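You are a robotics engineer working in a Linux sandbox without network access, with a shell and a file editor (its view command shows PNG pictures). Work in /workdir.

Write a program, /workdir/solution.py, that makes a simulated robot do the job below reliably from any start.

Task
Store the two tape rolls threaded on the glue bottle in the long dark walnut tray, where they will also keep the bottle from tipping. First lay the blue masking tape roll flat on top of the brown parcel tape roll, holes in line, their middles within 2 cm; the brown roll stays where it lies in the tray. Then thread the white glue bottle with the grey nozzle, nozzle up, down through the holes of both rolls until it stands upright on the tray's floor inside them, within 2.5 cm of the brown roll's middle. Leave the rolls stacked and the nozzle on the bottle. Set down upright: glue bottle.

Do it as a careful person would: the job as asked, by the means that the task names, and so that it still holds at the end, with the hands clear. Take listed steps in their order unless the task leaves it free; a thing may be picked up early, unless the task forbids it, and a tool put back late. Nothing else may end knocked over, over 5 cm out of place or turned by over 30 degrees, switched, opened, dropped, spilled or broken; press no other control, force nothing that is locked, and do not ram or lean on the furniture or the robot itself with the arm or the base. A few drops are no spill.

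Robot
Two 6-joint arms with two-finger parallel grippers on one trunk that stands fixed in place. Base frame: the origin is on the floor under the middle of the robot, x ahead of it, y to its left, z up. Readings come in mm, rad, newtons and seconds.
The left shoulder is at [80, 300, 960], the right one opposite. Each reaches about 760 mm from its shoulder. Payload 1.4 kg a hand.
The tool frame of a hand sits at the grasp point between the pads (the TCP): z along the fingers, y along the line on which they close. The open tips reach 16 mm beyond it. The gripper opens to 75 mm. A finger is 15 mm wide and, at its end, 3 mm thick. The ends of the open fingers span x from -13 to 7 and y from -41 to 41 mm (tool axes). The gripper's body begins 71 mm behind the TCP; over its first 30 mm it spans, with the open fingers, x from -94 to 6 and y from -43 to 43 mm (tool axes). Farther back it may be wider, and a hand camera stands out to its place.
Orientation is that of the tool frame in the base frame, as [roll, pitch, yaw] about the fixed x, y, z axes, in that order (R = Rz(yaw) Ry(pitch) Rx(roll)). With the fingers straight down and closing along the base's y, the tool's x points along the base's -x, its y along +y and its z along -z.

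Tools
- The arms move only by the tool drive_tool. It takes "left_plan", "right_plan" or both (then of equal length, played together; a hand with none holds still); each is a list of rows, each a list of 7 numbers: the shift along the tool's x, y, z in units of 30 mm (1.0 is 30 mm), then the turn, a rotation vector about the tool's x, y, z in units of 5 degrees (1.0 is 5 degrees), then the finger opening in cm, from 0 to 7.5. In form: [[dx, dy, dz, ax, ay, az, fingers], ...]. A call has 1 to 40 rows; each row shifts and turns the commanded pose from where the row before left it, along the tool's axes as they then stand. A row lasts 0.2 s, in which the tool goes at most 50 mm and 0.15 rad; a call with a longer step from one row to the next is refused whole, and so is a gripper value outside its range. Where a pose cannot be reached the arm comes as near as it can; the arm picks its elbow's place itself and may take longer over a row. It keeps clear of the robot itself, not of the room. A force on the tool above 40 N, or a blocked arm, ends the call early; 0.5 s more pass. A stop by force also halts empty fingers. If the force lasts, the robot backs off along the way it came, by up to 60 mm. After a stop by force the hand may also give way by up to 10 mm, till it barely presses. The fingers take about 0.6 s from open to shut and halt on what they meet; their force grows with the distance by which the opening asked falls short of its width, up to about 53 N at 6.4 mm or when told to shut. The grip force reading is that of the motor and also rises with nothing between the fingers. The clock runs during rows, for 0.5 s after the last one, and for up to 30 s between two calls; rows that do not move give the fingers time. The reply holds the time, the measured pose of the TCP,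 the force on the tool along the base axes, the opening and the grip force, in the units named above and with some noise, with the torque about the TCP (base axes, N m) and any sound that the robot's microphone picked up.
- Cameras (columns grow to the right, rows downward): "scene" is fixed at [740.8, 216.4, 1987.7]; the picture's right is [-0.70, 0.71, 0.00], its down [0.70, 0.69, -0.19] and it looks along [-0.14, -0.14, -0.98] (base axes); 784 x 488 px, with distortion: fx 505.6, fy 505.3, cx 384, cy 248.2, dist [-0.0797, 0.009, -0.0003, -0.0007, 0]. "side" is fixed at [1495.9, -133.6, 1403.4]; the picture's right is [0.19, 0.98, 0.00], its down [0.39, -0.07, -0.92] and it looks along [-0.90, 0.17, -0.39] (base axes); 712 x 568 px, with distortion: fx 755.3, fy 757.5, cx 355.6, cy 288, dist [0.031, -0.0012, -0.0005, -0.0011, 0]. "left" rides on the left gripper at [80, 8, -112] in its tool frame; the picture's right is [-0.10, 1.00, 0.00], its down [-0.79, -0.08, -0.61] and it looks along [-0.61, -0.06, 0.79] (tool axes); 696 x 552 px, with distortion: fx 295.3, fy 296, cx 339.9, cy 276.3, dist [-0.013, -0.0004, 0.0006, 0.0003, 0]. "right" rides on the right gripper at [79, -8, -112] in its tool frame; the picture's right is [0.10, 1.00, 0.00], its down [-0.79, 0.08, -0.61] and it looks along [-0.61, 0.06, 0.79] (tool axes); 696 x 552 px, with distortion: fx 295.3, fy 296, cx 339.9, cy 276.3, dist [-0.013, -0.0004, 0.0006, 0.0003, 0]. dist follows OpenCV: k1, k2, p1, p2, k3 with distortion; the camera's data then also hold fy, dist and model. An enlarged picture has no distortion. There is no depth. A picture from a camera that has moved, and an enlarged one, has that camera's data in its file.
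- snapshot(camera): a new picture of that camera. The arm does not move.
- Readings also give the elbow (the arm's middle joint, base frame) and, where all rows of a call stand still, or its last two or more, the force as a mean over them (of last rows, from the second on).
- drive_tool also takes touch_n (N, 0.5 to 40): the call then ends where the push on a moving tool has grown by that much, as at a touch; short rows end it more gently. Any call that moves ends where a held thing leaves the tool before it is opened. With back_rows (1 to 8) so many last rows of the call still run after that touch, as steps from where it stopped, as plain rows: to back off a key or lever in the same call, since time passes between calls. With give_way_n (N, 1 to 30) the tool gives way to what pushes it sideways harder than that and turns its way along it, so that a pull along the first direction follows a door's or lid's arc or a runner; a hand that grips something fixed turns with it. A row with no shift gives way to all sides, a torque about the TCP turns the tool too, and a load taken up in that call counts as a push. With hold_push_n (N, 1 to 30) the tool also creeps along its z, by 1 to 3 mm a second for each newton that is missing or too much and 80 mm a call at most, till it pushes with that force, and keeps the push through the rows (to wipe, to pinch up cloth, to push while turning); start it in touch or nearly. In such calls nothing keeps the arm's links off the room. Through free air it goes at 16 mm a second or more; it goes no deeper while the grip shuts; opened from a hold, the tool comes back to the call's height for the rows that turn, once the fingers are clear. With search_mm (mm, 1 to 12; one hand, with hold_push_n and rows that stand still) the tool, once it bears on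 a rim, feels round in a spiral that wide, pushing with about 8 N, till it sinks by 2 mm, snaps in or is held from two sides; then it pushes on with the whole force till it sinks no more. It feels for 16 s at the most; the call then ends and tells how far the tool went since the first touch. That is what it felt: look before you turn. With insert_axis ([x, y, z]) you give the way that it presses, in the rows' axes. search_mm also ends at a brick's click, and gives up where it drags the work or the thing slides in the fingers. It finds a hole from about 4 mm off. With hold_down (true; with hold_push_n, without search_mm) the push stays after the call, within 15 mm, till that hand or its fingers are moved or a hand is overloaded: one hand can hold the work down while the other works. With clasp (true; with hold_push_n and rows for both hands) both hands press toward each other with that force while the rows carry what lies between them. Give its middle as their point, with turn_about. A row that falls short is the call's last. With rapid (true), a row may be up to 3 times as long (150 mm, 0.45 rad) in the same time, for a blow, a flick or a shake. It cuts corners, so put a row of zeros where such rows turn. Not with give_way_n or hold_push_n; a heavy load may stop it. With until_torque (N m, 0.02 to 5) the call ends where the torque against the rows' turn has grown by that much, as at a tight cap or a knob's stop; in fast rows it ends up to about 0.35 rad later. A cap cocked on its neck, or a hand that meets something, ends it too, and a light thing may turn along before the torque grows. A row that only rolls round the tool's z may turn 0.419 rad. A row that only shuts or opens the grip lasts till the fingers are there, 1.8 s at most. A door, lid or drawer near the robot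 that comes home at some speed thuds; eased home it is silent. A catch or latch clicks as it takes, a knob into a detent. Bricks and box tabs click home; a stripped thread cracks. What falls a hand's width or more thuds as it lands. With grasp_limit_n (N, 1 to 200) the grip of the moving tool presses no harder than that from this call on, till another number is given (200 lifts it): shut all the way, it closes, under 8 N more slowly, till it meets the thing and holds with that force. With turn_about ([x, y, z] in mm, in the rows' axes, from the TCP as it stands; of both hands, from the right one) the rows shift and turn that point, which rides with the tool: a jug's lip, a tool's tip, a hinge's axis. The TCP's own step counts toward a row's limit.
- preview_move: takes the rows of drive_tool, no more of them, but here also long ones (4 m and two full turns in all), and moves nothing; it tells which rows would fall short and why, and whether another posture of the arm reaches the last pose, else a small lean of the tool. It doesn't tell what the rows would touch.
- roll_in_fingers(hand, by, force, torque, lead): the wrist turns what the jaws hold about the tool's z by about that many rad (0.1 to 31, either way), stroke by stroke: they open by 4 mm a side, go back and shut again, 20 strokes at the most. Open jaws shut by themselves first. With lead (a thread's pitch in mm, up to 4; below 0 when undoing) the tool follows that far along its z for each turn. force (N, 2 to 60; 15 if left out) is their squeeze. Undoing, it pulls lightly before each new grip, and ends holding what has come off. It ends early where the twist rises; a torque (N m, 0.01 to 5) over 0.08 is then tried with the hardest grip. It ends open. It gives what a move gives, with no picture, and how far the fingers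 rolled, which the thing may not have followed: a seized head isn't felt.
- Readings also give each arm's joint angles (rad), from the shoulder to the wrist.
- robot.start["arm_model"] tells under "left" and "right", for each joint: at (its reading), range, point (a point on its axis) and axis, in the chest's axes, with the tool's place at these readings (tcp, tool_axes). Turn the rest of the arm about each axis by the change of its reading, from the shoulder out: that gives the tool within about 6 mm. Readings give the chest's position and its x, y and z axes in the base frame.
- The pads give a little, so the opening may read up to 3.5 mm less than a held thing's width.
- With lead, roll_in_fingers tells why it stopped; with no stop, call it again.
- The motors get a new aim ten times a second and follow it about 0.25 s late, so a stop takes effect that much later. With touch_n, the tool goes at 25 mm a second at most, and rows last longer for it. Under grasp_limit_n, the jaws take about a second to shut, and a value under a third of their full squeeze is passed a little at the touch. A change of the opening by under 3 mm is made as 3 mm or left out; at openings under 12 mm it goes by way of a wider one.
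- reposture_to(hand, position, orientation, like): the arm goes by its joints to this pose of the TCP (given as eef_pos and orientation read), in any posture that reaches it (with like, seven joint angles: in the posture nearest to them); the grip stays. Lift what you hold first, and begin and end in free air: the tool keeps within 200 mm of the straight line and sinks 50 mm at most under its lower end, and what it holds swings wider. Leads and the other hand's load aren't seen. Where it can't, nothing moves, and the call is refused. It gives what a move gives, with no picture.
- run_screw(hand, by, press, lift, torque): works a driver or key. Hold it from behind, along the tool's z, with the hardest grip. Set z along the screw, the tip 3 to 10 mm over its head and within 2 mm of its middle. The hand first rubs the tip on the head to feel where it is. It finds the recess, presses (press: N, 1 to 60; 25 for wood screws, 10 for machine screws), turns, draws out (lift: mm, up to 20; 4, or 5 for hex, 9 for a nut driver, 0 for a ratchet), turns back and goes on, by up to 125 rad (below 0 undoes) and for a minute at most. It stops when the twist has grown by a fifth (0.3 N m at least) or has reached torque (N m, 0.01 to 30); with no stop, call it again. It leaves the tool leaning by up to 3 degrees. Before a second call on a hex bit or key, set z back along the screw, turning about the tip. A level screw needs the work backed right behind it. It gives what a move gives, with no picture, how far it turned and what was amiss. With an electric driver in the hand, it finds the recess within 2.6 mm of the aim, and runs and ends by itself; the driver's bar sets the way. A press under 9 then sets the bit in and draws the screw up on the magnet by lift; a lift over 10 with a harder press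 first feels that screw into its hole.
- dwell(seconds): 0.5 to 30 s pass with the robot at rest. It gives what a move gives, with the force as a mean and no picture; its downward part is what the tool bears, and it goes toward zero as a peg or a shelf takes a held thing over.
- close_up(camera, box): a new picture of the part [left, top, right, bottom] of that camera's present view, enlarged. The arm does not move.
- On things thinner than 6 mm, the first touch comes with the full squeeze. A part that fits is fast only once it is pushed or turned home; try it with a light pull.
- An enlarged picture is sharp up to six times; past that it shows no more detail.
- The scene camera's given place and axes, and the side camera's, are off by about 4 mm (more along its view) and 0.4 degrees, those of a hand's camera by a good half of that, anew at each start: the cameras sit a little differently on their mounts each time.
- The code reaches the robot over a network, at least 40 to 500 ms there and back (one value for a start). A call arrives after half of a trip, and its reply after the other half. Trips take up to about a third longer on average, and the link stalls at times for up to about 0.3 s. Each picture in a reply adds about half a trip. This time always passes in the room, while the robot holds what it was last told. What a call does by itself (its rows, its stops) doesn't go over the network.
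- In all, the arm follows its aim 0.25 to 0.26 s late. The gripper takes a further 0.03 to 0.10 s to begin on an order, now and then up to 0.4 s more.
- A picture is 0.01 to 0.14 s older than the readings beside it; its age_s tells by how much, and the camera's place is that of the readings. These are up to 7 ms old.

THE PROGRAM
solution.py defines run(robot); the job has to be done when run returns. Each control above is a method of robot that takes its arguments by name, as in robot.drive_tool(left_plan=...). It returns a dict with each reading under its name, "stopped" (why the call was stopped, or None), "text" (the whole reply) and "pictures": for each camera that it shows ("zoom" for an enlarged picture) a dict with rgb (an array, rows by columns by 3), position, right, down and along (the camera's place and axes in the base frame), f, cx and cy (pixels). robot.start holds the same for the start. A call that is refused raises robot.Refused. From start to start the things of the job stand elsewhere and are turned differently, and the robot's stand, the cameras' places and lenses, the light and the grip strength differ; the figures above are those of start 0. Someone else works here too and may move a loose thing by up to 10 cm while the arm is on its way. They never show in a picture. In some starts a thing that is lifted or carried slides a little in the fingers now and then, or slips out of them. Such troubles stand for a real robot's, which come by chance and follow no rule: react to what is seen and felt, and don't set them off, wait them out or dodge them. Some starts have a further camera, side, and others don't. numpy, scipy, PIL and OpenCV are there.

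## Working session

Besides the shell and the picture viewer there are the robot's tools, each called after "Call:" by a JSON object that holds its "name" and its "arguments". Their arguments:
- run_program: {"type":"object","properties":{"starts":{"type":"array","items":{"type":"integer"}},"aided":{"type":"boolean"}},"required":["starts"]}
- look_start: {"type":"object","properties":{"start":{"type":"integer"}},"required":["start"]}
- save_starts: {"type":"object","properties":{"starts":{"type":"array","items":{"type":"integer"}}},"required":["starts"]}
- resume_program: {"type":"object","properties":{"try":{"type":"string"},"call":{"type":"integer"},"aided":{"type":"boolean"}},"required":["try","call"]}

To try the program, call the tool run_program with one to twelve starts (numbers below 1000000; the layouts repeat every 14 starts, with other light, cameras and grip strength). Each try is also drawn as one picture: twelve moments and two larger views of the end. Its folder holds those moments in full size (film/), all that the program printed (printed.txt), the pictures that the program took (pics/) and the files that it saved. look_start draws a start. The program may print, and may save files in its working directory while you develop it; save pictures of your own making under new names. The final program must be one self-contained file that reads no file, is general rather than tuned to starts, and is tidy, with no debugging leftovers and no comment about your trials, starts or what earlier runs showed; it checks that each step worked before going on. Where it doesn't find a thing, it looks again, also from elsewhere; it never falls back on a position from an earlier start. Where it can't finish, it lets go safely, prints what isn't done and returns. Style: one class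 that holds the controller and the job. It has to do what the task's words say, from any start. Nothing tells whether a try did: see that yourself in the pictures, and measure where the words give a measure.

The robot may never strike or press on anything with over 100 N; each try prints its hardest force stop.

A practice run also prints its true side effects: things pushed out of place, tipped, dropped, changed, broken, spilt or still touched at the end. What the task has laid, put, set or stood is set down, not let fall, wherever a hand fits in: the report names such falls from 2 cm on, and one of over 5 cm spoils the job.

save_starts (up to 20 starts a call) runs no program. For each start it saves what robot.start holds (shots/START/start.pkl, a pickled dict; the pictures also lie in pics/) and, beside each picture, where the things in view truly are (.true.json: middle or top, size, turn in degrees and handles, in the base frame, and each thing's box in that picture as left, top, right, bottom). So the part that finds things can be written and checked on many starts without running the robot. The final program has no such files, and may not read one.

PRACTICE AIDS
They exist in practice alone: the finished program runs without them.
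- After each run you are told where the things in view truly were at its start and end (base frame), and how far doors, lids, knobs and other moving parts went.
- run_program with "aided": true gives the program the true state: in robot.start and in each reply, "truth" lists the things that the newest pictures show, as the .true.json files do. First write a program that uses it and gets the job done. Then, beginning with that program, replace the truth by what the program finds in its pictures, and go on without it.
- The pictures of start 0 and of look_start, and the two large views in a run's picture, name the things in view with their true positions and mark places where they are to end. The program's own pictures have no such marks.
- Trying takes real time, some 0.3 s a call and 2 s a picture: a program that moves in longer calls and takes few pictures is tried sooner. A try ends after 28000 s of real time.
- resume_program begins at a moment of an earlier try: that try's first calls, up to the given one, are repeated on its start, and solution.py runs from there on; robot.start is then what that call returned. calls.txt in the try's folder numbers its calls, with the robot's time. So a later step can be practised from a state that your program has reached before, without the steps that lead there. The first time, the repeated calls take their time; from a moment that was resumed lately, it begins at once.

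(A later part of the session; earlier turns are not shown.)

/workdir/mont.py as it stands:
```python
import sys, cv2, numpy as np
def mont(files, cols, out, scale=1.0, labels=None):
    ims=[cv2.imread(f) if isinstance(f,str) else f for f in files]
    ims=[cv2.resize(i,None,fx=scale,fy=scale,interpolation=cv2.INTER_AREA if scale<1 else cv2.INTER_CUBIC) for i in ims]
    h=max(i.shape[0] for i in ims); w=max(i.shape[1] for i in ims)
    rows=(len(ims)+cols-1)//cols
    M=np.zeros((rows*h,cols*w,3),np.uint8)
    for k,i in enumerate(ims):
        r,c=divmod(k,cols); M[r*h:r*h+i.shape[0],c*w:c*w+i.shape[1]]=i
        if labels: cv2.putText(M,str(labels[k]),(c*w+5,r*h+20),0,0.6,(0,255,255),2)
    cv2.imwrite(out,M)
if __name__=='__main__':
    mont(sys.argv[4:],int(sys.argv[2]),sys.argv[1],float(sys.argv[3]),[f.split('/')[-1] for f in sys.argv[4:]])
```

View /workdir/view/a.png

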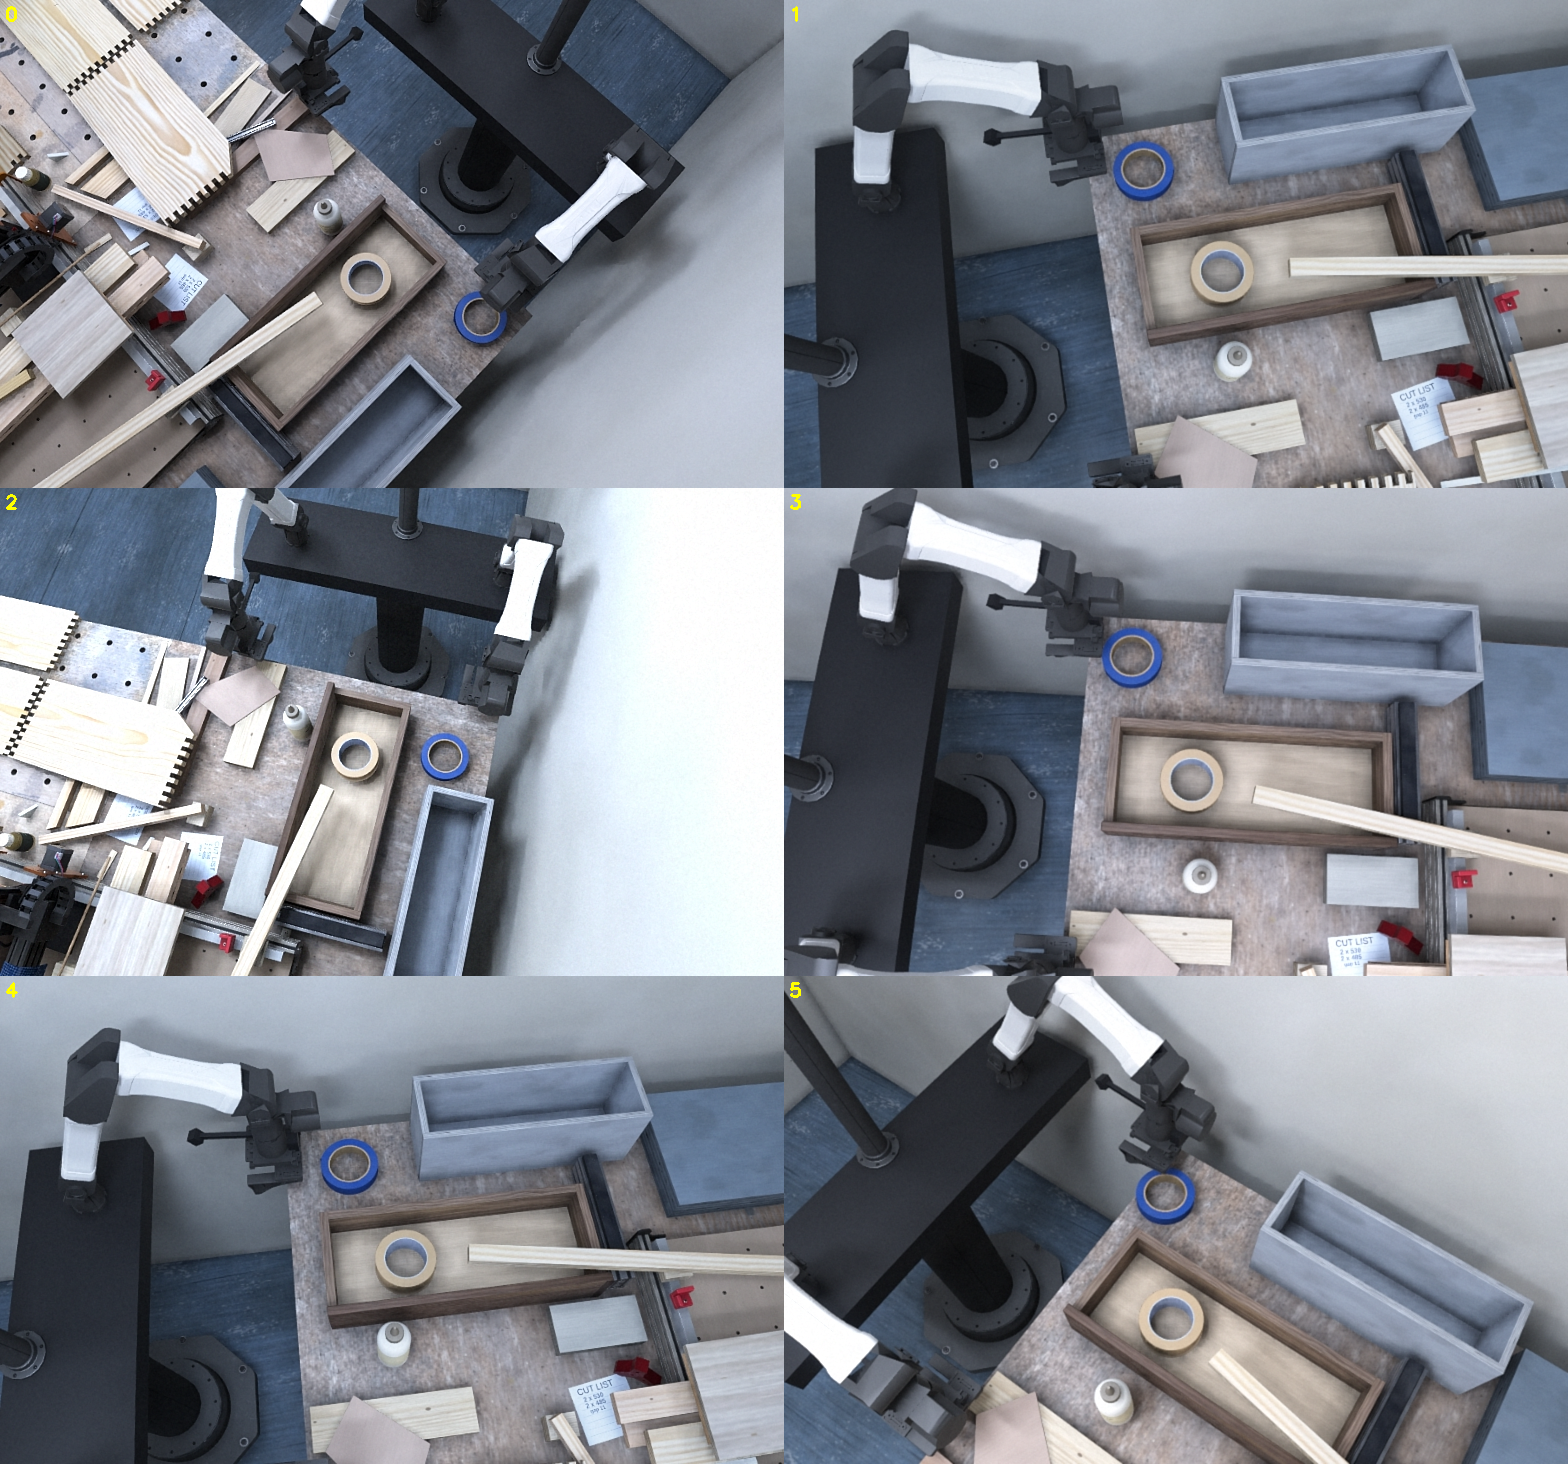

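View /workdir/view/b.png

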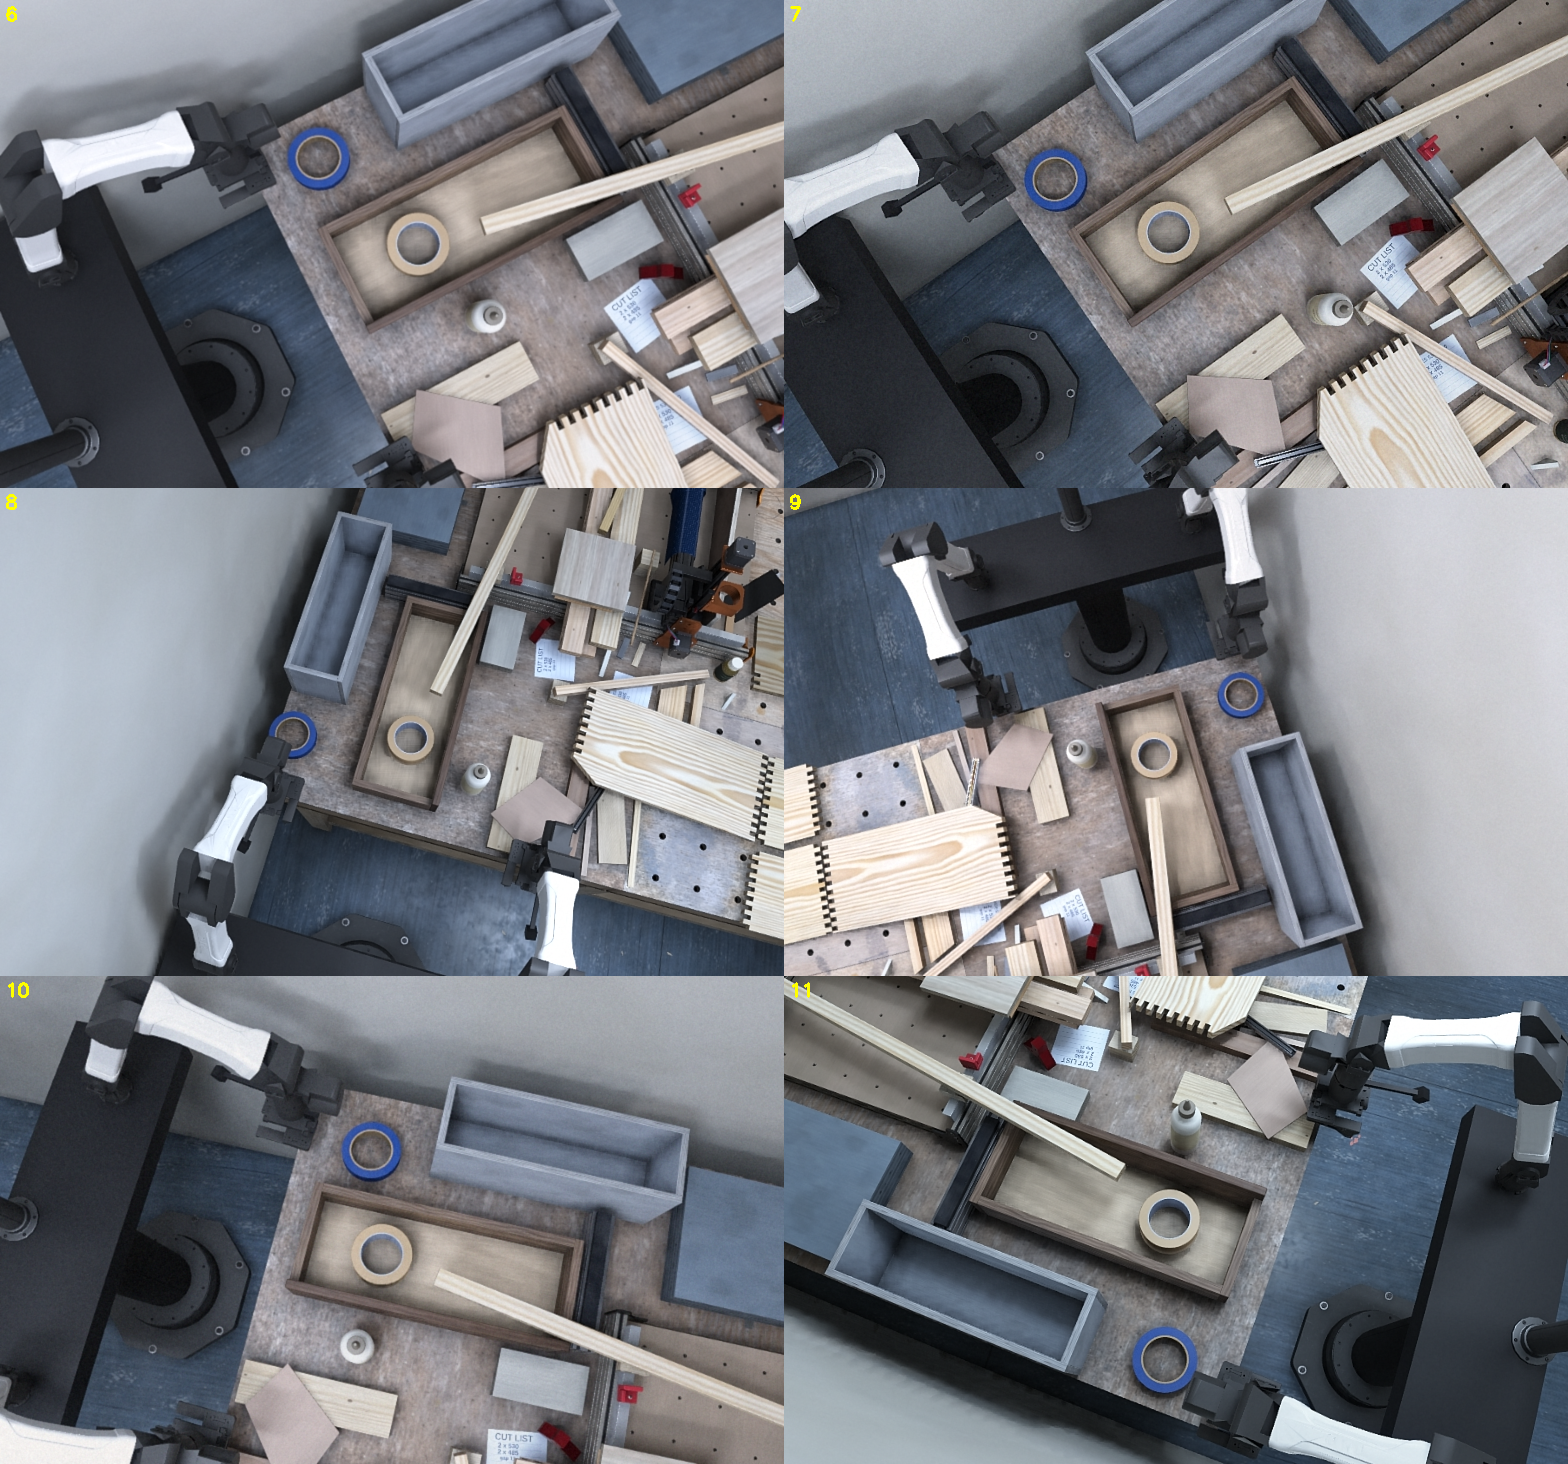

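View /workdir/view/c.png

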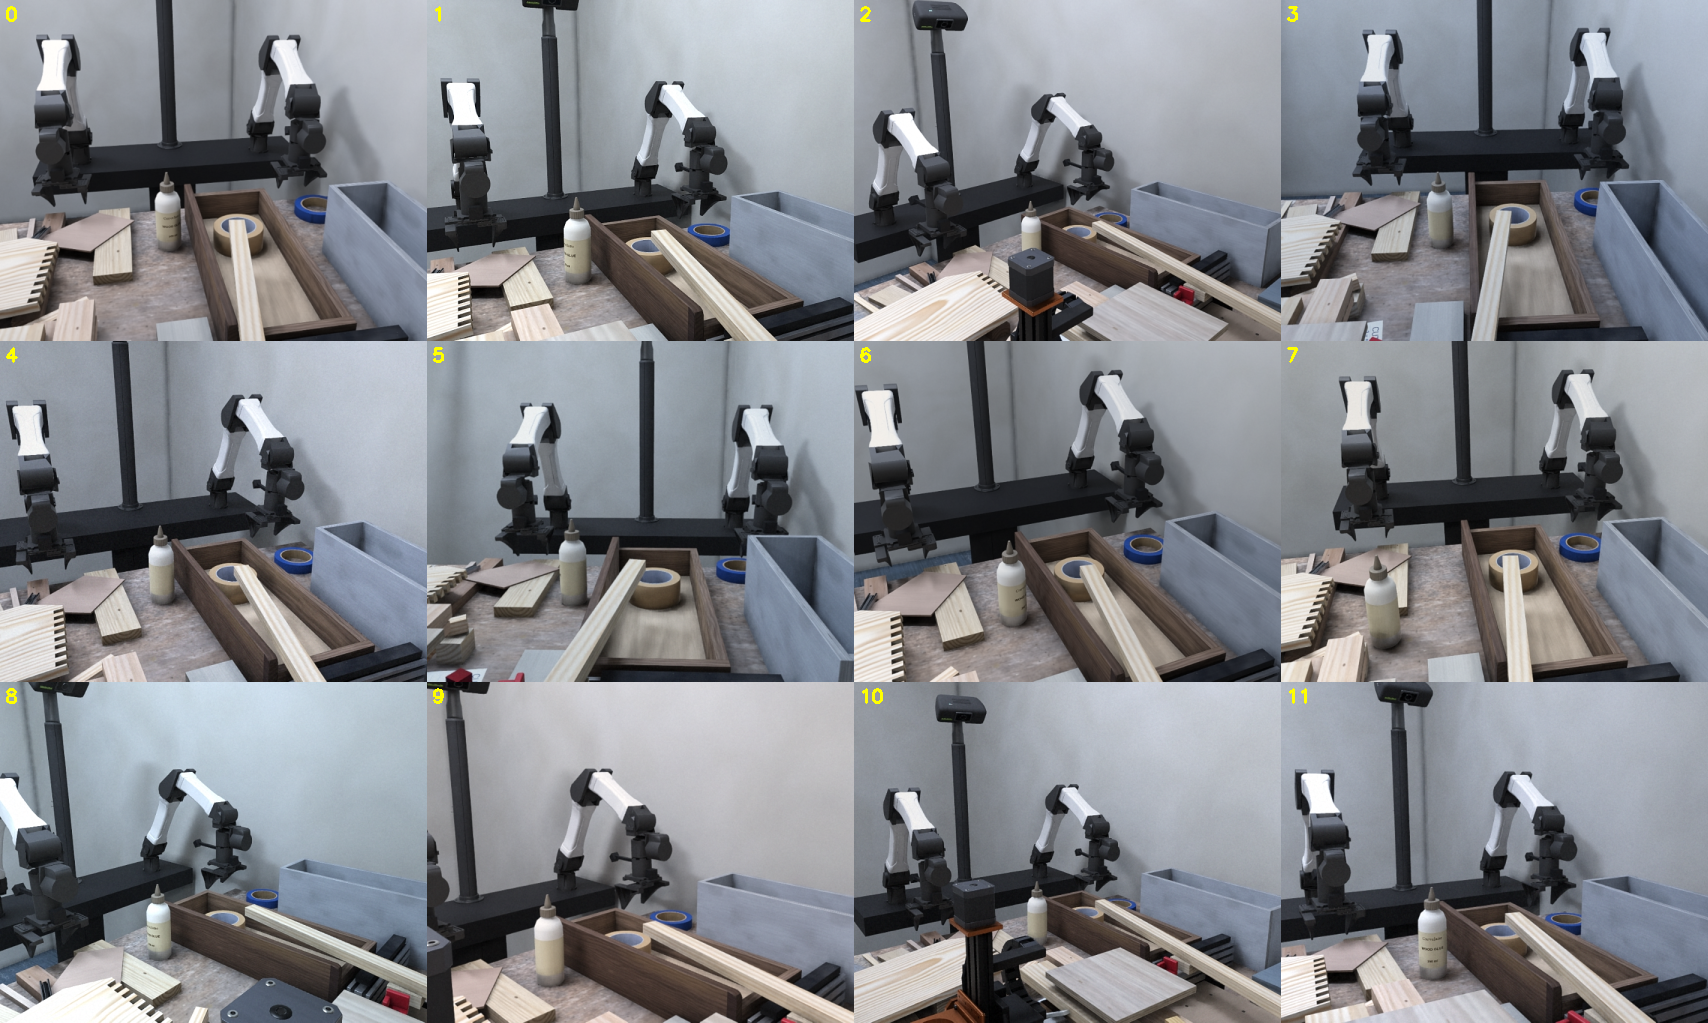

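```bash
cd /workdir; cat > kin.py <<'E'
import numpy as np, pickle
from scipy.spatial.transform import Rotation as Rot
from scipy.optimize import least_squares
S=pickle.load(open('/workdir/shots/0/start.pkl','rb'))
def rodr(a,t):
    K=np.array([[0,-a[2],a[1]],[a[2],0,-a[0]],[-a[1],a[0],0]])
    return np.eye(3)+np.sin(t)*K+(1-np.cos(t))*K@K
class Arm:
    def __init__(s,start,hand):
        m=start['arm_model'][hand]; idx=[0,1,3,4,5,6]
        s.at=np.array(m['at'])[idx]; s.rng=np.array(m['range'])[idx]
        s.P=np.array(m['point'])[idx]+np.array(start['chest position']); s.A=np.array(m['axis'])[idx]; s.A/=np.linalg.norm(s.A,axis=1)[:,None]
        s.tcp=np.array(m['tcp'])+np.array(start['chest position']); s.R0=Rot.from_matrix(np.array(m['tool_axes']).T).as_matrix()
    def fk(s,q,full=False):
        R=np.eye(3); t=np.zeros(3); pts=[]; axs=[]
        for i in range(6):
            pts.append(R@s.P[i]+t); axs.append(R@s.A[i])
            Ri=rodr(s.A[i],q[i]-s.at[i]); t=R@(s.P[i]-Ri@s.P[i])+t; R=R@Ri
        if full: return R@s.tcp+t,R@s.R0,np.array(pts),np.array(axs)
        return R@s.tcp+t,R@s.R0
    def ik(s,p,R,q0=None,n=60):
        q=np.array(s.at if q0 is None else q0,float)
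        for it in range(n):
            pp,RR,pts,axs=s.fk(q,True)
            e=np.r_[p-pp,200*Rot.from_matrix(R@RR.T).as_rotvec()]
            if np.linalg.norm(e)<0.05: break
            J=np.vstack([np.cross(axs,pp-pts).T,200*axs.T])
            dq=np.linalg.solve(J.T@J+100*np.eye(6),J.T@e)
            dq*=min(1,0.4/np.abs(dq).max())
            q=np.clip(q+dq,s.rng[:,0],s.rng[:,1])
        return q,np.linalg.norm(e)
def toolR(psi,th,roll=0):
    "heading psi (deg), tilt th from straight down (deg, + = camera below)"
    R=Rot.from_euler('ZY',[psi,180-th],degrees=True).as_matrix()
    return R@Rot.from_euler('z',roll,degrees=True).as_matrix()
E
cat > k1.py <<'E'
from kin import *
L=Arm(S,'left');Rr=Arm(S,'right')
print(toolR(0,0).round(2),toolR(0,45).round(2))
def table(arm,f,title):
    print(title)
    ths=list(range(-90,101,10))
    print('psi  '+' '.join('%4d'%t for t in ths))
    for psi in range(-180,180,15):
        row=[]
        for th in ths:
            R=toolR(psi,th); p=f(R)
            best=None
            for q0 in ([0,.9,1,0,1.57,0],[0,.9,1,0,1.57,1.5],[0,.9,1,0,1.57,-1.5]):
                q,e=arm.ik(p,R,q0,30)
                if e<1: best=q;break
            row.append('   .' if best is None else '%4.0f'%np.degrees(best[2]))
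        if any(r!='   .' for r in row): print('%4d '%psi+' '.join(row))
for sgn in (1,-1):
    table(L,lambda R:np.array([658,32,932])+sgn*47*R[:,1],f'left roll place side {sgn}')
table(L,lambda R:np.array([658,32,1060]),'left bottle above')
table(Rr,lambda R:np.array([658,82,1060]),'right bottle above')
table(Rr,lambda R:np.array([658,32,1060]),'right bottle above 32')
table(Rr,lambda R:np.array([805,-238,970]),'right bottle far')
E
time python3 k1.py
```

```text
[[-1.  0.  0.]
 [ 0.  1.  0.]
 [-0.  0. -1.]] [[-0.71  0.    0.71]
 [ 0.    1.    0.  ]
 [-0.71  0.   -0.71]]
left roll place side 1
psi   -90  -80  -70  -60  -50  -40  -30  -20  -10    0   10   20   30   40   50   60   70   80   90  100
 -75    .    .    .    .    .    .    .    .    .    .    .    .    .    .    .    .    .    .   24    .
 -60    .    .    .    .    .    .    .    .    .    .    .    .    .    .    .    .   35   55   62   62
 -45    .    .    .    .    .    .    .    .    .    .    .    .    .    .    .   41   62   74   80   81
 -30    .    .    .    .    .    .    .    .    .    .    .    .    .    .   25   59   75   85   90   92
 -15    .    .    .    .    .    .    .    .    .    .    .    .    .    .   42   66   81   90   96   97
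   0    .    .    .    .    .    .    .    .    .    .    .    .    .    .   44   67   81   90   95   96
  15    .    .    .    .    .    .    .    .    .    .    .    .    .    .   33   60   75   84   89   90
  30    .    .    .    .    .    .    .    .    .    .    .    .    .    .    .   36   58   71   78   76
  45    .    .    .    .    .    .    .    .    .    .    .    .    .    .    .    .    .   18   60   20
  90    .    .   31    .    .    .    .    .    .    .    .    .    .    .    .    .    .    .    .    .
left roll place side -1
psi   -90  -80  -70  -60  -50  -40  -30  -20  -10    0   10   20   30   40   50   60   70   80   90  100
 -90    .    .    .    .    .    .    .    .    .    .    .    .    .    .    .    .    .   46   64   49
 -75    .    .    .    .    .    .    .    .    .    .    .    .    .    .    .   45   63   75   81   80
 -60    .    .    .    .    .    .    .    .    .    .    .    .    .    .   37   62   77   86   91   92
 -45    .    .    .    .    .    .    .    .    .    .    .    .    .    .   44   67   81   91   96   97
 -30    .    .    .    .    .    .    .    .    .    .    .    .    .    .   40   65   80   90   95   96
 -15    .    .    .    .    .    .    .    .    .    .    .    .    .    .    .   56   73   83   89   90
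   0    .    .    .    .    .    .    .    .    .    .    .    .    .    .    .   34   58   71   77   77
  15    .    .    .    .    .    .    .    .    .    .    .    .    .    .    .    .   14   48   57   56
left bottle above
psi   -90  -80  -70  -60  -50  -40  -30  -20  -10    0   10   20   30   40   50   60   70   80   90  100
 -75    .    .    .    .    .    .    .    .    .    .    .    .    .    .    .    .    .    .   49   56
 -60    .    .    .    .    .    .    .    .    .    .    .    .    .    .    .    .   16   55   68   75
 -45    .    .    .    .    .    .    .    .    .    .    .    .    .    .    .    .   49   68   79   86
 -30    .    .    .    .    .    .    .    .    .    .    .    .    .    .    .    .   57   74   84   90
 -15    .    .    .    .    .    .    .    .    .    .    .    .    .    .    .    .   56   73   84   90
   0    .    .    .    .    .    .    .    .    .    .    .    .    .    .    .    .   46   66   78   84
  15    .    .    .    .    .    .    .    .    .    .    .    .    .    .    .    .    .   50   65   72
  30    .    .    .    .    .    .    .    .    .    .    .    .    .    .    .    .    .    .   42   49
right bottle above
psi   -90  -80  -70  -60  -50  -40  -30  -20  -10    0   10   20   30   40   50   60   70   80   90  100
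   0    .    .    .    .    .    .    .    .    .    .    .    .    .    .    .    .    .    .   39   50
  15    .    .    .    .    .    .    .    .    .    .    .    .    .    .    .    .    .   37   56   64
  30    .    .    .    .    .    .    .    .    .    .    .    .    .    .    .    .    .   46   62   69
  45    .    .    .    .    .    .    .    .    .    .    .    .    .    .    .    .    .   42   59   67
  60    .    .    .    .    .    .    .    .    .    .    .    .    .    .    .    .    .    .   47   56
  75    .    .    .    .    .    .    .    .    .    .    .    .    .    .    .    .    .    .    .   28
right bottle above 32
psi   -90  -80  -70  -60  -50  -40  -30  -20  -10    0   10   20   30   40   50   60   70   80   90  100
 -15    .    .    .    .    .    .    .    .    .    .    .    .    .    .    .    .    .    .   40   49
   0    .    .    .    .    .    .    .    .    .    .    .    .    .    .    .    .    .   45   61   68
  15    .    .    .    .    .    .    .    .    .    .    .    .    .    .    .    .   30   58   71   78
  30    .    .    .    .    .    .    .    .    .    .    .    .    .    .    .    .   37   61   74   80
  45    .    .    .    .    .    .    .    .    .    .    .    .    .    .    .    .   28   57   70   77
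  60    .    .    .    .    .    .    .    .    .    .    .    .    .    .    .    .    .   42   59   66
  75    .    .    .    .    .    .    .    .    .    .    .    .    .    .    .    .    .    .   35   46
right bottle far
psi   -90  -80  -70  -60  -50  -40  -30  -20  -10    0   10   20   30   40   50   60   70   80   90  100
 -15    .    .    .    .    .    .    .    .    .    .    .    .    .    .    .    .    .    .   40   45
   0    .    .    .    .    .    .    .    .    .    .    .    .    .    .    .    .    .   34   50   54
  15    .    .    .    .    .    .    .    .    .    .    .    .    .    .    .    .    .   31   48   52
  30    .    .    .    .    .    .    .    .    .    .    .    .    .    .    .    .    .    .   31   38
real	0m43.608s
user	0m43.218s
sys	0m0.142s
```

```bash
cd /workdir; cat > k2.py <<'E'
import pickle, numpy as np
from scipy.spatial.transform import Rotation as Rot
np.set_printoptions(precision=3,suppress=True,linewidth=200)
for i in range(20):
    s=pickle.load(open(f'shots/{i}/start.pkl','rb'))
    out=[]
    for h in ('left','right'):
        R=Rot.from_euler('xyz',s[h+'_orientation']).as_matrix(); p=np.array(s[h+'_eef_pos']); c=s['pictures'][h]
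        out+= [(R.T@(c['position']-p)).round(0),(R.T@c['along']).round(2),c['f']]
    c=s['pictures']['side']
    print(i,*out,c['position'],c['f'], s['pictures']['left']['rgb'].shape)
E
python3 k2.py
python3 -c "
from mont import *
mont([f'shots/{i}/pics/000_left.png' for i in range(0,12)],4,'view/c.png',0.6,list(range(0,12)))
"
```

```text
0 [  80.    8. -112.] [-0.61 -0.06  0.79] 295.3 [  79.   -7. -112.] [-0.61  0.06  0.79] 295.3 [1495.9 -133.6 1403.4] 755.3 (552, 696, 3)
1 [  79.    8. -112.] [-0.61 -0.06  0.79] 295.3 [  79.   -8. -112.] [-0.61  0.06  0.79] 295.3 [1457.1 -362.5 1257.9] 720.8 (552, 696, 3)
2 [  79.    8. -112.] [-0.61 -0.06  0.79] 295.3 [  79.   -8. -112.] [-0.61  0.06  0.79] 295.3 [1537.9 -840.3 1455.6] 755.3 (552, 696, 3)
3 [  80.    8. -112.] [-0.61 -0.06  0.79] 295.3 [  79.   -7. -112.] [-0.61  0.06  0.79] 295.3 [1482.6  -60.2 1412.4] 700.8 (552, 696, 3)
4 [  80.    8. -112.] [-0.61 -0.06  0.79] 295.3 [  80.   -7. -112.] [-0.61  0.06  0.79] 295.3 [1475.  -302.1 1377.5] 743.4 (552, 696, 3)
5 [  80.    8. -112.] [-0.61 -0.06  0.79] 295.3 [  79.   -7. -112.] [-0.61  0.06  0.79] 295.3 [1496.7   39.3 1243.3] 720.6 (552, 696, 3)
6 [  79.    8. -112.] [-0.61 -0.06  0.79] 295.3 [  79.   -8. -112.] [-0.61  0.06  0.79] 295.3 [1429.7 -324.6 1430. ] 755.3 (552, 696, 3)
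7 [  79.    8. -112.] [-0.61 -0.06  0.79] 295.3 [  79.   -8. -112.] [-0.61  0.06  0.79] 295.3 [1470.1 -153.2 1391.5] 721.4 (552, 696, 3)
8 [  79.    7. -112.] [-0.61 -0.06  0.79] 295.3 [  80.   -9. -112.] [-0.61  0.06  0.79] 295.3 [1232.1 -673.3 1323.9] 643.5 (552, 696, 3)
9 [  80.    8. -112.] [-0.61 -0.06  0.79] 295.3 [  81.   -7. -112.] [-0.61  0.06  0.79] 295.3 [1326.7 -575.7 1273.2] 750.3 (552, 696, 3)
10 [  80.    8. -112.] [-0.61 -0.06  0.79] 295.3 [  80.   -7. -112.] [-0.61  0.06  0.79] 295.3 [1666.5 -715.1 1372.6] 755.3 (552, 696, 3)
11 [  80.    8. -112.] [-0.61 -0.06  0.79] 295.3 [  80.   -7. -112.] [-0.61  0.06  0.79] 295.3 [1465.7 -390.5 1231.6] 722.7 (552, 696, 3)
12 [  79.    8. -112.] [-0.61 -0.06  0.79] 295.3 [  79.   -8. -112.] [-0.61  0.06  0.79] 295.3 [1668.5 -691.4 1456.4] 755.3 (552, 696, 3)
13 [  79.    8. -112.] [-0.61 -0.06  0.79] 295.3 [  79.   -8. -112.] [-0.61  0.06  0.79] 295.3 [1298.4 -549.2 1317.1] 633.6 (552, 696, 3)
14 [  80.    7. -112.] [-0.61 -0.06  0.79] 295.3 [  80.   -8. -112.] [-0.61  0.06  0.79] 295.3 [1114.2 -677.3 1417.7] 621.5 (552, 696, 3)
15 [  79.    7. -112.] [-0.61 -0.06  0.79] 295.3 [  80.   -8. -112.] [-0.61  0.06  0.79] 295.3 [1451.6 -253.4 1413. ] 755.3 (552, 696, 3)
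16 [  80.    8. -112.] [-0.61 -0.06  0.79] 295.3 [  80.   -8. -112.] [-0.61  0.06  0.79] 295.3 [1518.4 -121.2 1409.8] 755.3 (552, 696, 3)
17 [  80.    8. -112.] [-0.61 -0.06  0.79] 295.3 [  79.   -8. -112.] [-0.61  0.06  0.79] 295.3 [1473.  -213.1 1355.4] 755.3 (552, 696, 3)
18 [  79.    7. -112.] [-0.61 -0.06  0.79] 295.3 [  80.   -9. -112.] [-0.61  0.06  0.79] 295.3 [1250.4 -621.  1369.8] 630.2 (552, 696, 3)
19 [  79.    8. -112.] [-0.61 -0.06  0.79] 295.3 [  79.   -8. -112.] [-0.61  0.06  0.79] 295.3 [1482.7  -11.  1310.8] 690.0 (552, 696, 3)
```

View /workdir/view/c.png

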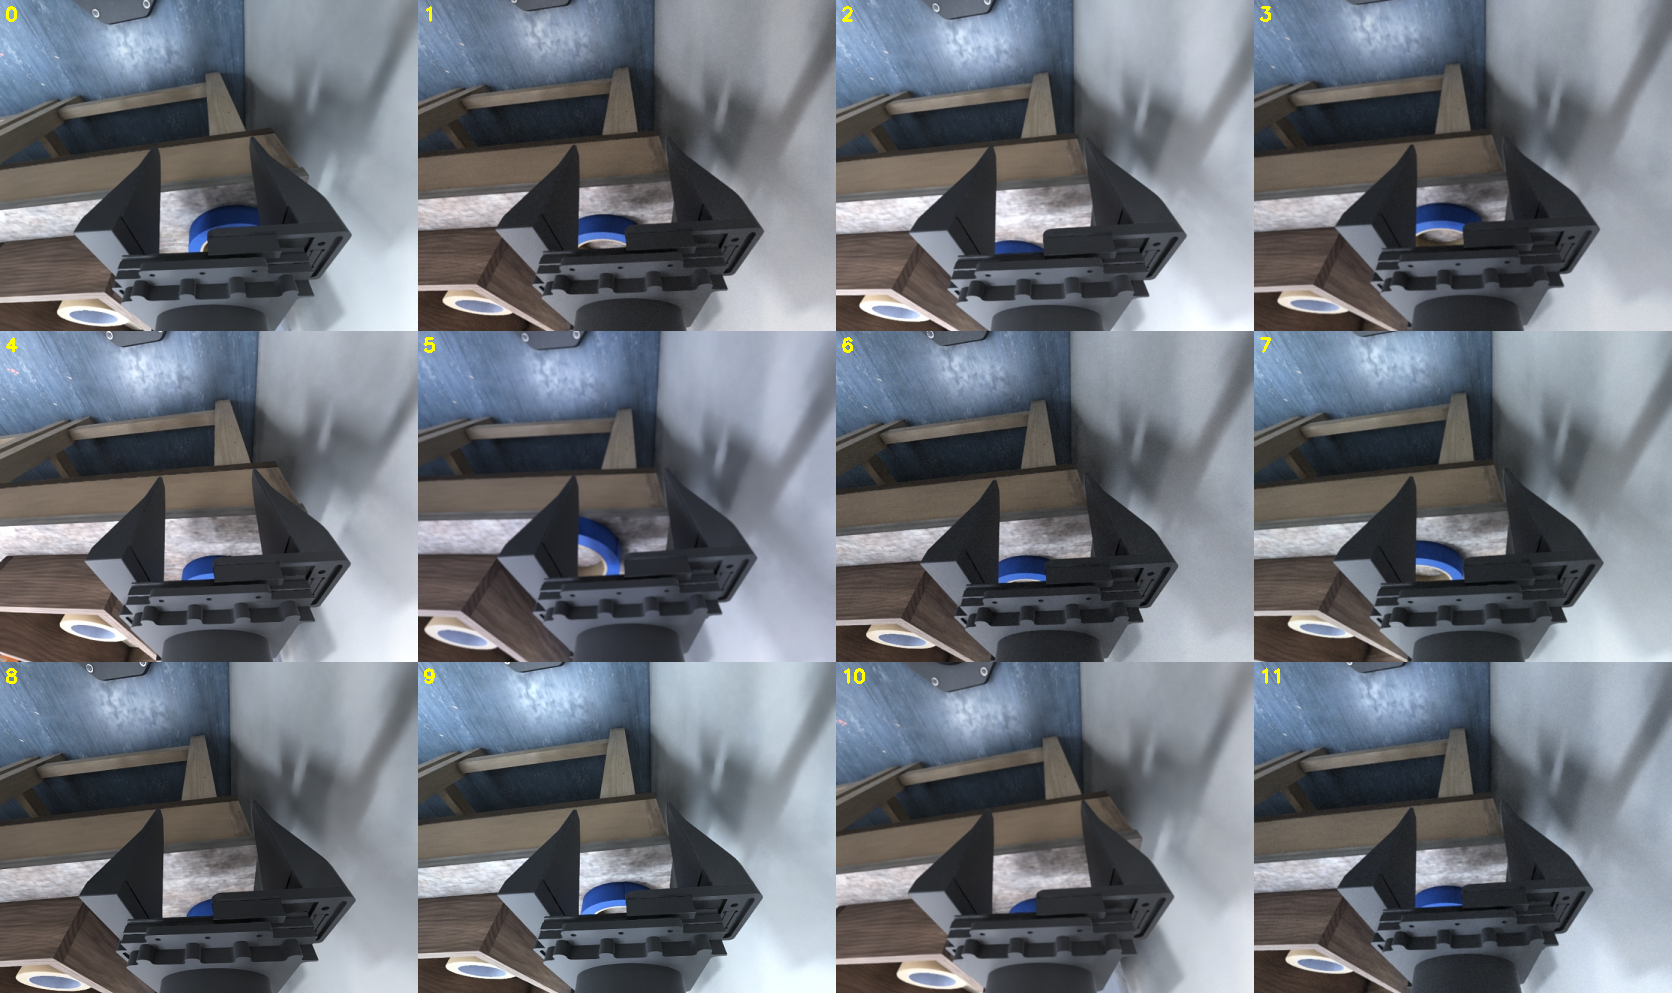

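```bash
cd /workdir; cat > solution.py <<'E'
import numpy as np, pickle
from scipy.spatial.transform import Rotation as Rot
np.set_printoptions(precision=1,suppress=True,linewidth=200)
def toolR(psi,th): return Rot.from_euler('ZY',[psi,180-th],degrees=True).as_matrix()
def pose(r,h): return np.array(r[h+'_eef_pos']),Rot.from_euler('xyz',r[h+'_orientation']).as_matrix()
def rows(p0,R0,p1,R1,g,step=30,ang=0.1):
    w=Rot.from_matrix(R0.T@R1).as_rotvec(); n=int(max(1,np.ceil(max(np.linalg.norm(p1-p0)/step,np.linalg.norm(w)/ang))))
    out=[];R=R0
    for i in range(n):
        out.append([*(R.T@(p1-p0)/n/30),*(np.degrees(w)/n/5),g]); R=R@Rot.from_rotvec(w/n).as_matrix()
    return [[float(v) for v in r] for r in out]
def run(robot):
    log=[]
    def keep(tag,r):
        log.append((tag,r)); return r
    r=robot.start; keep('start',r)
    print(r.get('truth'))
    for cam,box in (('side',[380,120,620,340]),('side',[280,280,620,568]),('scene',[440,180,620,360]),('scene',[200,180,460,440])):
        keep('zoom',robot.close_up(camera=cam,box=box))
    p,R=pose(r,'left')
    for p1,R1 in ((p+[0,0,150],R),(np.array([520,250,1050.]),toolR(-10,50)),(np.array([600,150,1030.]),toolR(-30,55)),(np.array([640,90,1000.]),toolR(-20,55))):
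        r=keep('move',robot.drive_tool(left_plan=rows(p,R,p1,R1,7.5)))
        p,R=p1,R1
        pm,Rm=pose(r,'left')
        print('err',pm-p,np.degrees(Rot.from_matrix(Rm@R.T).as_rotvec()),list(r['pictures']),r['stopped'])
        r=keep('still',robot.drive_tool(left_plan=[[0,0,0,0,0,0,7.5]]*3))
        pm,Rm=pose(r,'left')
        print('err',pm-p,np.degrees(Rot.from_matrix(Rm@R.T).as_rotvec()),list(r['pictures']))
        print(r['text'])
    print(robot.preview_move(left_plan=[[0,0,10,0,0,0,7.5]])['text'])
    keep('zoom',robot.close_up(camera='side',box=[330,130,600,400]))
    keep('zoom',robot.close_up(camera='scene',box=[340,160,560,340]))
    pickle.dump(log,open('log.pkl','wb'))
E
```

```text
(no output)
```

Call:
{"name": "run_program", "arguments": {"starts": [0], "aided": true}}

```text
start 0: the program ran to its end; ended at 13 s after 15 calls; force stops 0; side effects: none; picture: runs/002_start0/film.png
truly, at the start (base frame, mm): masking tape middle [540.0, 316.0, 872.0], turned 53.0 degrees; parcel tape roll middle [658.0, 82.0, 890.0], turned 0.0 degrees; glue bottle middle [623.0, -67.0, 934.0], turned 106.0 degrees; walnut tray middle [758.0, 82.0, 909.0], turned 0.0 degrees; thin lath middle [564.0, -372.0, 866.0], turned 5.0 degrees; fibreboard offcut middle [561.0, -250.0, 884.0], turned 66.0 degrees; short plank middle [602.0, -188.0, 871.0], turned 0.0 degrees; spruce slat middle [602.0, -420.0, 865.0], turned 13.0 degrees; stained rail middle [652.0, -328.0, 871.0], turned 0.0 degrees; inner runner rail middle [645.0, -370.0, 892.0], slid to 0.0 (shut 0.0, open 140.0); drawer runner middle [646.0, -370.0, 891.0], turned -21.0 degrees; tapered strip middle [608.0, -480.0, 869.0], turned 6.0 degrees; glue nozzle cap middle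 [623.0, -67.0, 1016.0], turned 106.0 degrees; clipped box side middle [763.0, -528.0, 902.0], turned -3.0 degrees
truly, at the end (base frame, mm): masking tape middle [540.0, 316.0, 872.0], turned 53.0 degrees; parcel tape roll middle [658.0, 82.0, 890.0], turned 0.0 degrees; glue bottle middle [623.0, -67.0, 934.0], turned 106.0 degrees; walnut tray middle [758.0, 82.0, 909.0], turned 0.0 degrees; glue nozzle cap middle [623.0, -67.0, 1016.0], turned 106.0 degrees; thin lath middle [564.0, -372.0, 866.0], turned 5.0 degrees; fibreboard offcut middle [561.0, -250.0, 884.0], turned 66.0 degrees; short plank middle [602.0, -188.0, 871.0], turned 0.0 degrees; spruce slat middle [602.0, -420.0, 865.0], turned 13.0 degrees; stained rail middle [652.0, -328.0, 871.0], turned 0.0 degrees; inner runner rail middle [645.0, -370.0, 892.0], slid to 0.0 (shut 0.0, open 140.0); drawer runner middle [646.0, -370.0, 891.0], turned -21.0 degrees; tapered strip middle [608.0, -480.0, 869.0], turned 6.0 degrees; grey primed box middle [920.0, 325.0, 940.0], turned 0.0 degrees; poplar block middle [980.0, -73.0, 874.0], turned 0.0 degrees; black strip middle [1032.0, 130.0, 926.0], turned 90.0 degrees
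truly, parts that move: inner runner rail slides from 0 (shut) to 140 (open) mm: 0 at the start, 0 to 0 on the way, 0 at the end
884.4]
right_orientation: [3.133, -0.012, 3.141]
right_wrist_force: [0.4, -0.4, -0.5]
right_mean force: [-0.2, -0.09, 0.16]
right_ft_torque: [0.01, 0.0, 0.0]
right_finger_gap: 75.0
right_finger_force: 0.0
right_joint angles: [-0.005, 0.468, 0.0, 1.63, 1.056, 1.562, -0.005]
right_elbow: [199.1, -301.1, 1195.9]
left joints allow a turn about the tool's z of: [1.92, -2.094]
chest position: [-0.0, 0.0, 960.1]
chest axes: [[1.0, 0.0, 0.0], [0.0, 1.0, 0.0], [0.0, 0.0, 1.0]]
err [ -1.8   1.2 -24.3] [ 0.1 -0.2  0.5] [] None
err [ -1.8   1.2 -24.2] [ 0.1 -0.2  0.5] []
t: 9.9
left_eef_pos: [598.2, 151.2, 1005.8]
left_orientation: [3.135, 0.962, 2.621]
left_wrist_force: [-4.9, 1.6, -1.8]
left_mean force: [-4.94, 0.85, -1.15]
left_ft_torque: [0.02, 0.02, 0.05]
left_finger_gap: 75.0
left_finger_force: 0.1
left_joint angles: [0.211, 0.471, 0.0, 1.398, 0.333, 1.326, -0.18]
left_elbow: [197.1, 270.8, 1194.9]
right_eef_pos: [394.0, -300.4, 884.4]
right_orientation: [3.133, -0.012, 3.141]
right_wrist_force: [0.5, -0.9, -0.2]
right_mean force: [-0.08, -0.09, 0.17]
right_ft_torque: [0.03, 0.0, -0.01]
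right_finger_gap: 75.0
right_finger_force: 0.0
right_joint angles: [-0.005, 0.468, 0.0, 1.63, 1.056, 1.562, -0.005]
right_elbow: [199.1, -301.1, 1195.9]
left joints allow a turn about the tool's z of: [1.92, -2.269]
chest position: [-0.0, 0.0, 960.1]
chest axes: [[1.0, 0.0, 0.0], [0.0, 1.0, 0.0], [0.0, 0.0, 1.0]]
err [ -0.2  -0.7 -21.1] [-0.1 -0.5 -0.4] [] None
err [ -0.1  -0.5 -20.9] [ 0.1 -0.6 -0.2] []
t: 12.2
left_eef_pos: [639.9, 89.5, 979.1]
left_orientation: [3.133, 0.969, 2.782]
left_wrist_force: [-4.3, 2.5, -1.1]
left_mean force: [-3.61, 1.8, -0.73]
left_ft_torque: [-0.01, 0.01, -0.07]
left_finger_gap: 75.0
left_finger_force: 0.0
left_joint angles: [0.349, 0.709, 0.0, 1.14, 0.325, 1.571, -0.007]
left_elbow: [240.0, 235.1, 1161.0]
right_eef_pos: [394.0, -300.4, 884.4]
right_orientation: [3.133, -0.012, 3.141]
right_wrist_force: [-0.3, -0.5, -0.7]
right_mean force: [-0.21, -0.05, -0.26]
right_ft_torque: [0.0, -0.05, 0.0]
right_finger_gap: 75.0
right_finger_force: 0.0
right_joint angles: [-0.005, 0.468, 0.0, 1.63, 1.056, 1.562, -0.005]
right_elbow: [199.1, -301.1, 1195.9]
left joints allow a turn about the tool's z of: [2.094, -2.094]
chest position: [-0.0, 0.0, 960.1]
chest axes: [[1.0, 0.0, 0.0], [0.0, 1.0, 0.0], [0.0, 0.0, 1.0]]
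left hand would fall short: row 1 (row 1: the arm is stretched; short by 211.0 mm and 0.0 rad; no clear posture reaches the last pose from here)
```

```bash
cd /workdir; ls -R runs/002_start0 | head -60; grep -n "^err" runs/002_start0/printed.txt; cat runs/002_start0/calls.txt | cut -c1-150; python3 -c "
from mont import *
import glob
f=sorted(glob.glob('runs/002_start0/pics/*zoom*.png')); print(f)
mont(f,3,'view/a.png',0.8)"
```

```text
runs/002_start0:
calls.txt
film
film.png
log.pkl
pics
printed.txt
solution.py

runs/002_start0/film:
00_0s.png
01_0s.png
02_6s.png
03_6s.png
04_6s.png
05_6s.png
06_11s.png
07_11s.png
08_11s.png
09_11s.png
10_13s.png
11_13s.png

runs/002_start0/pics:
000_left.json
000_left.png
000_right.json
000_right.png
000_scene.json
000_scene.png
000_side.json
000_side.png
001_zoom.json
001_zoom.png
002_zoom.json
002_zoom.png
003_zoom.json
003_zoom.png
004_zoom.json
004_zoom.png
016_zoom.json
016_zoom.png
017_zoom.json
017_zoom.png
2:err [ -0.4   0.3 -24.9] [ 0.1 -0.4  0. ] [] None
3:err [ -0.5  -0.1 -25. ] [-0.  -0.4 -0.1] []
26:err [  0.6   0.4 -28.9] [0.1 0.4 0.6] [] None
27:err [  0.6   0.4 -28.9] [0.1 0.5 0.5] []
50:err [ -1.8   1.2 -24.3] [ 0.1 -0.2  0.5] [] None
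51:err [ -1.8   1.2 -24.2] [ 0.1 -0.2  0.5] []
74:err [ -0.2  -0.7 -21.1] [-0.1 -0.5 -0.4] [] None
75:err [ -0.1  -0.5 -20.9] [ 0.1 -0.6 -0.2] []
1 0.1 s close_up
2 0.2 s close_up
3 0.3 s close_up
4 0.5 s close_up
5 2.4 s drive_tool
6 3.5 s drive_tool
7 5.9 s drive_tool
8 7.1 s drive_tool
9 8.7 s drive_tool
10 9.9 s drive_tool
11 11.1 s drive_tool
12 12.2 s drive_tool
13 12.3 s preview_move
14 12.4 s close_up
15 12.5 s close_up
['runs/002_start0/pics/001_zoom.png', 'runs/002_start0/pics/002_zoom.png', 'runs/002_start0/pics/003_zoom.png', 'runs/002_start0/pics/004_zoom.png', 'runs/002_start0/pics/016_zoom.png', 'runs/002_start0/pics/017_zoom.png']
```

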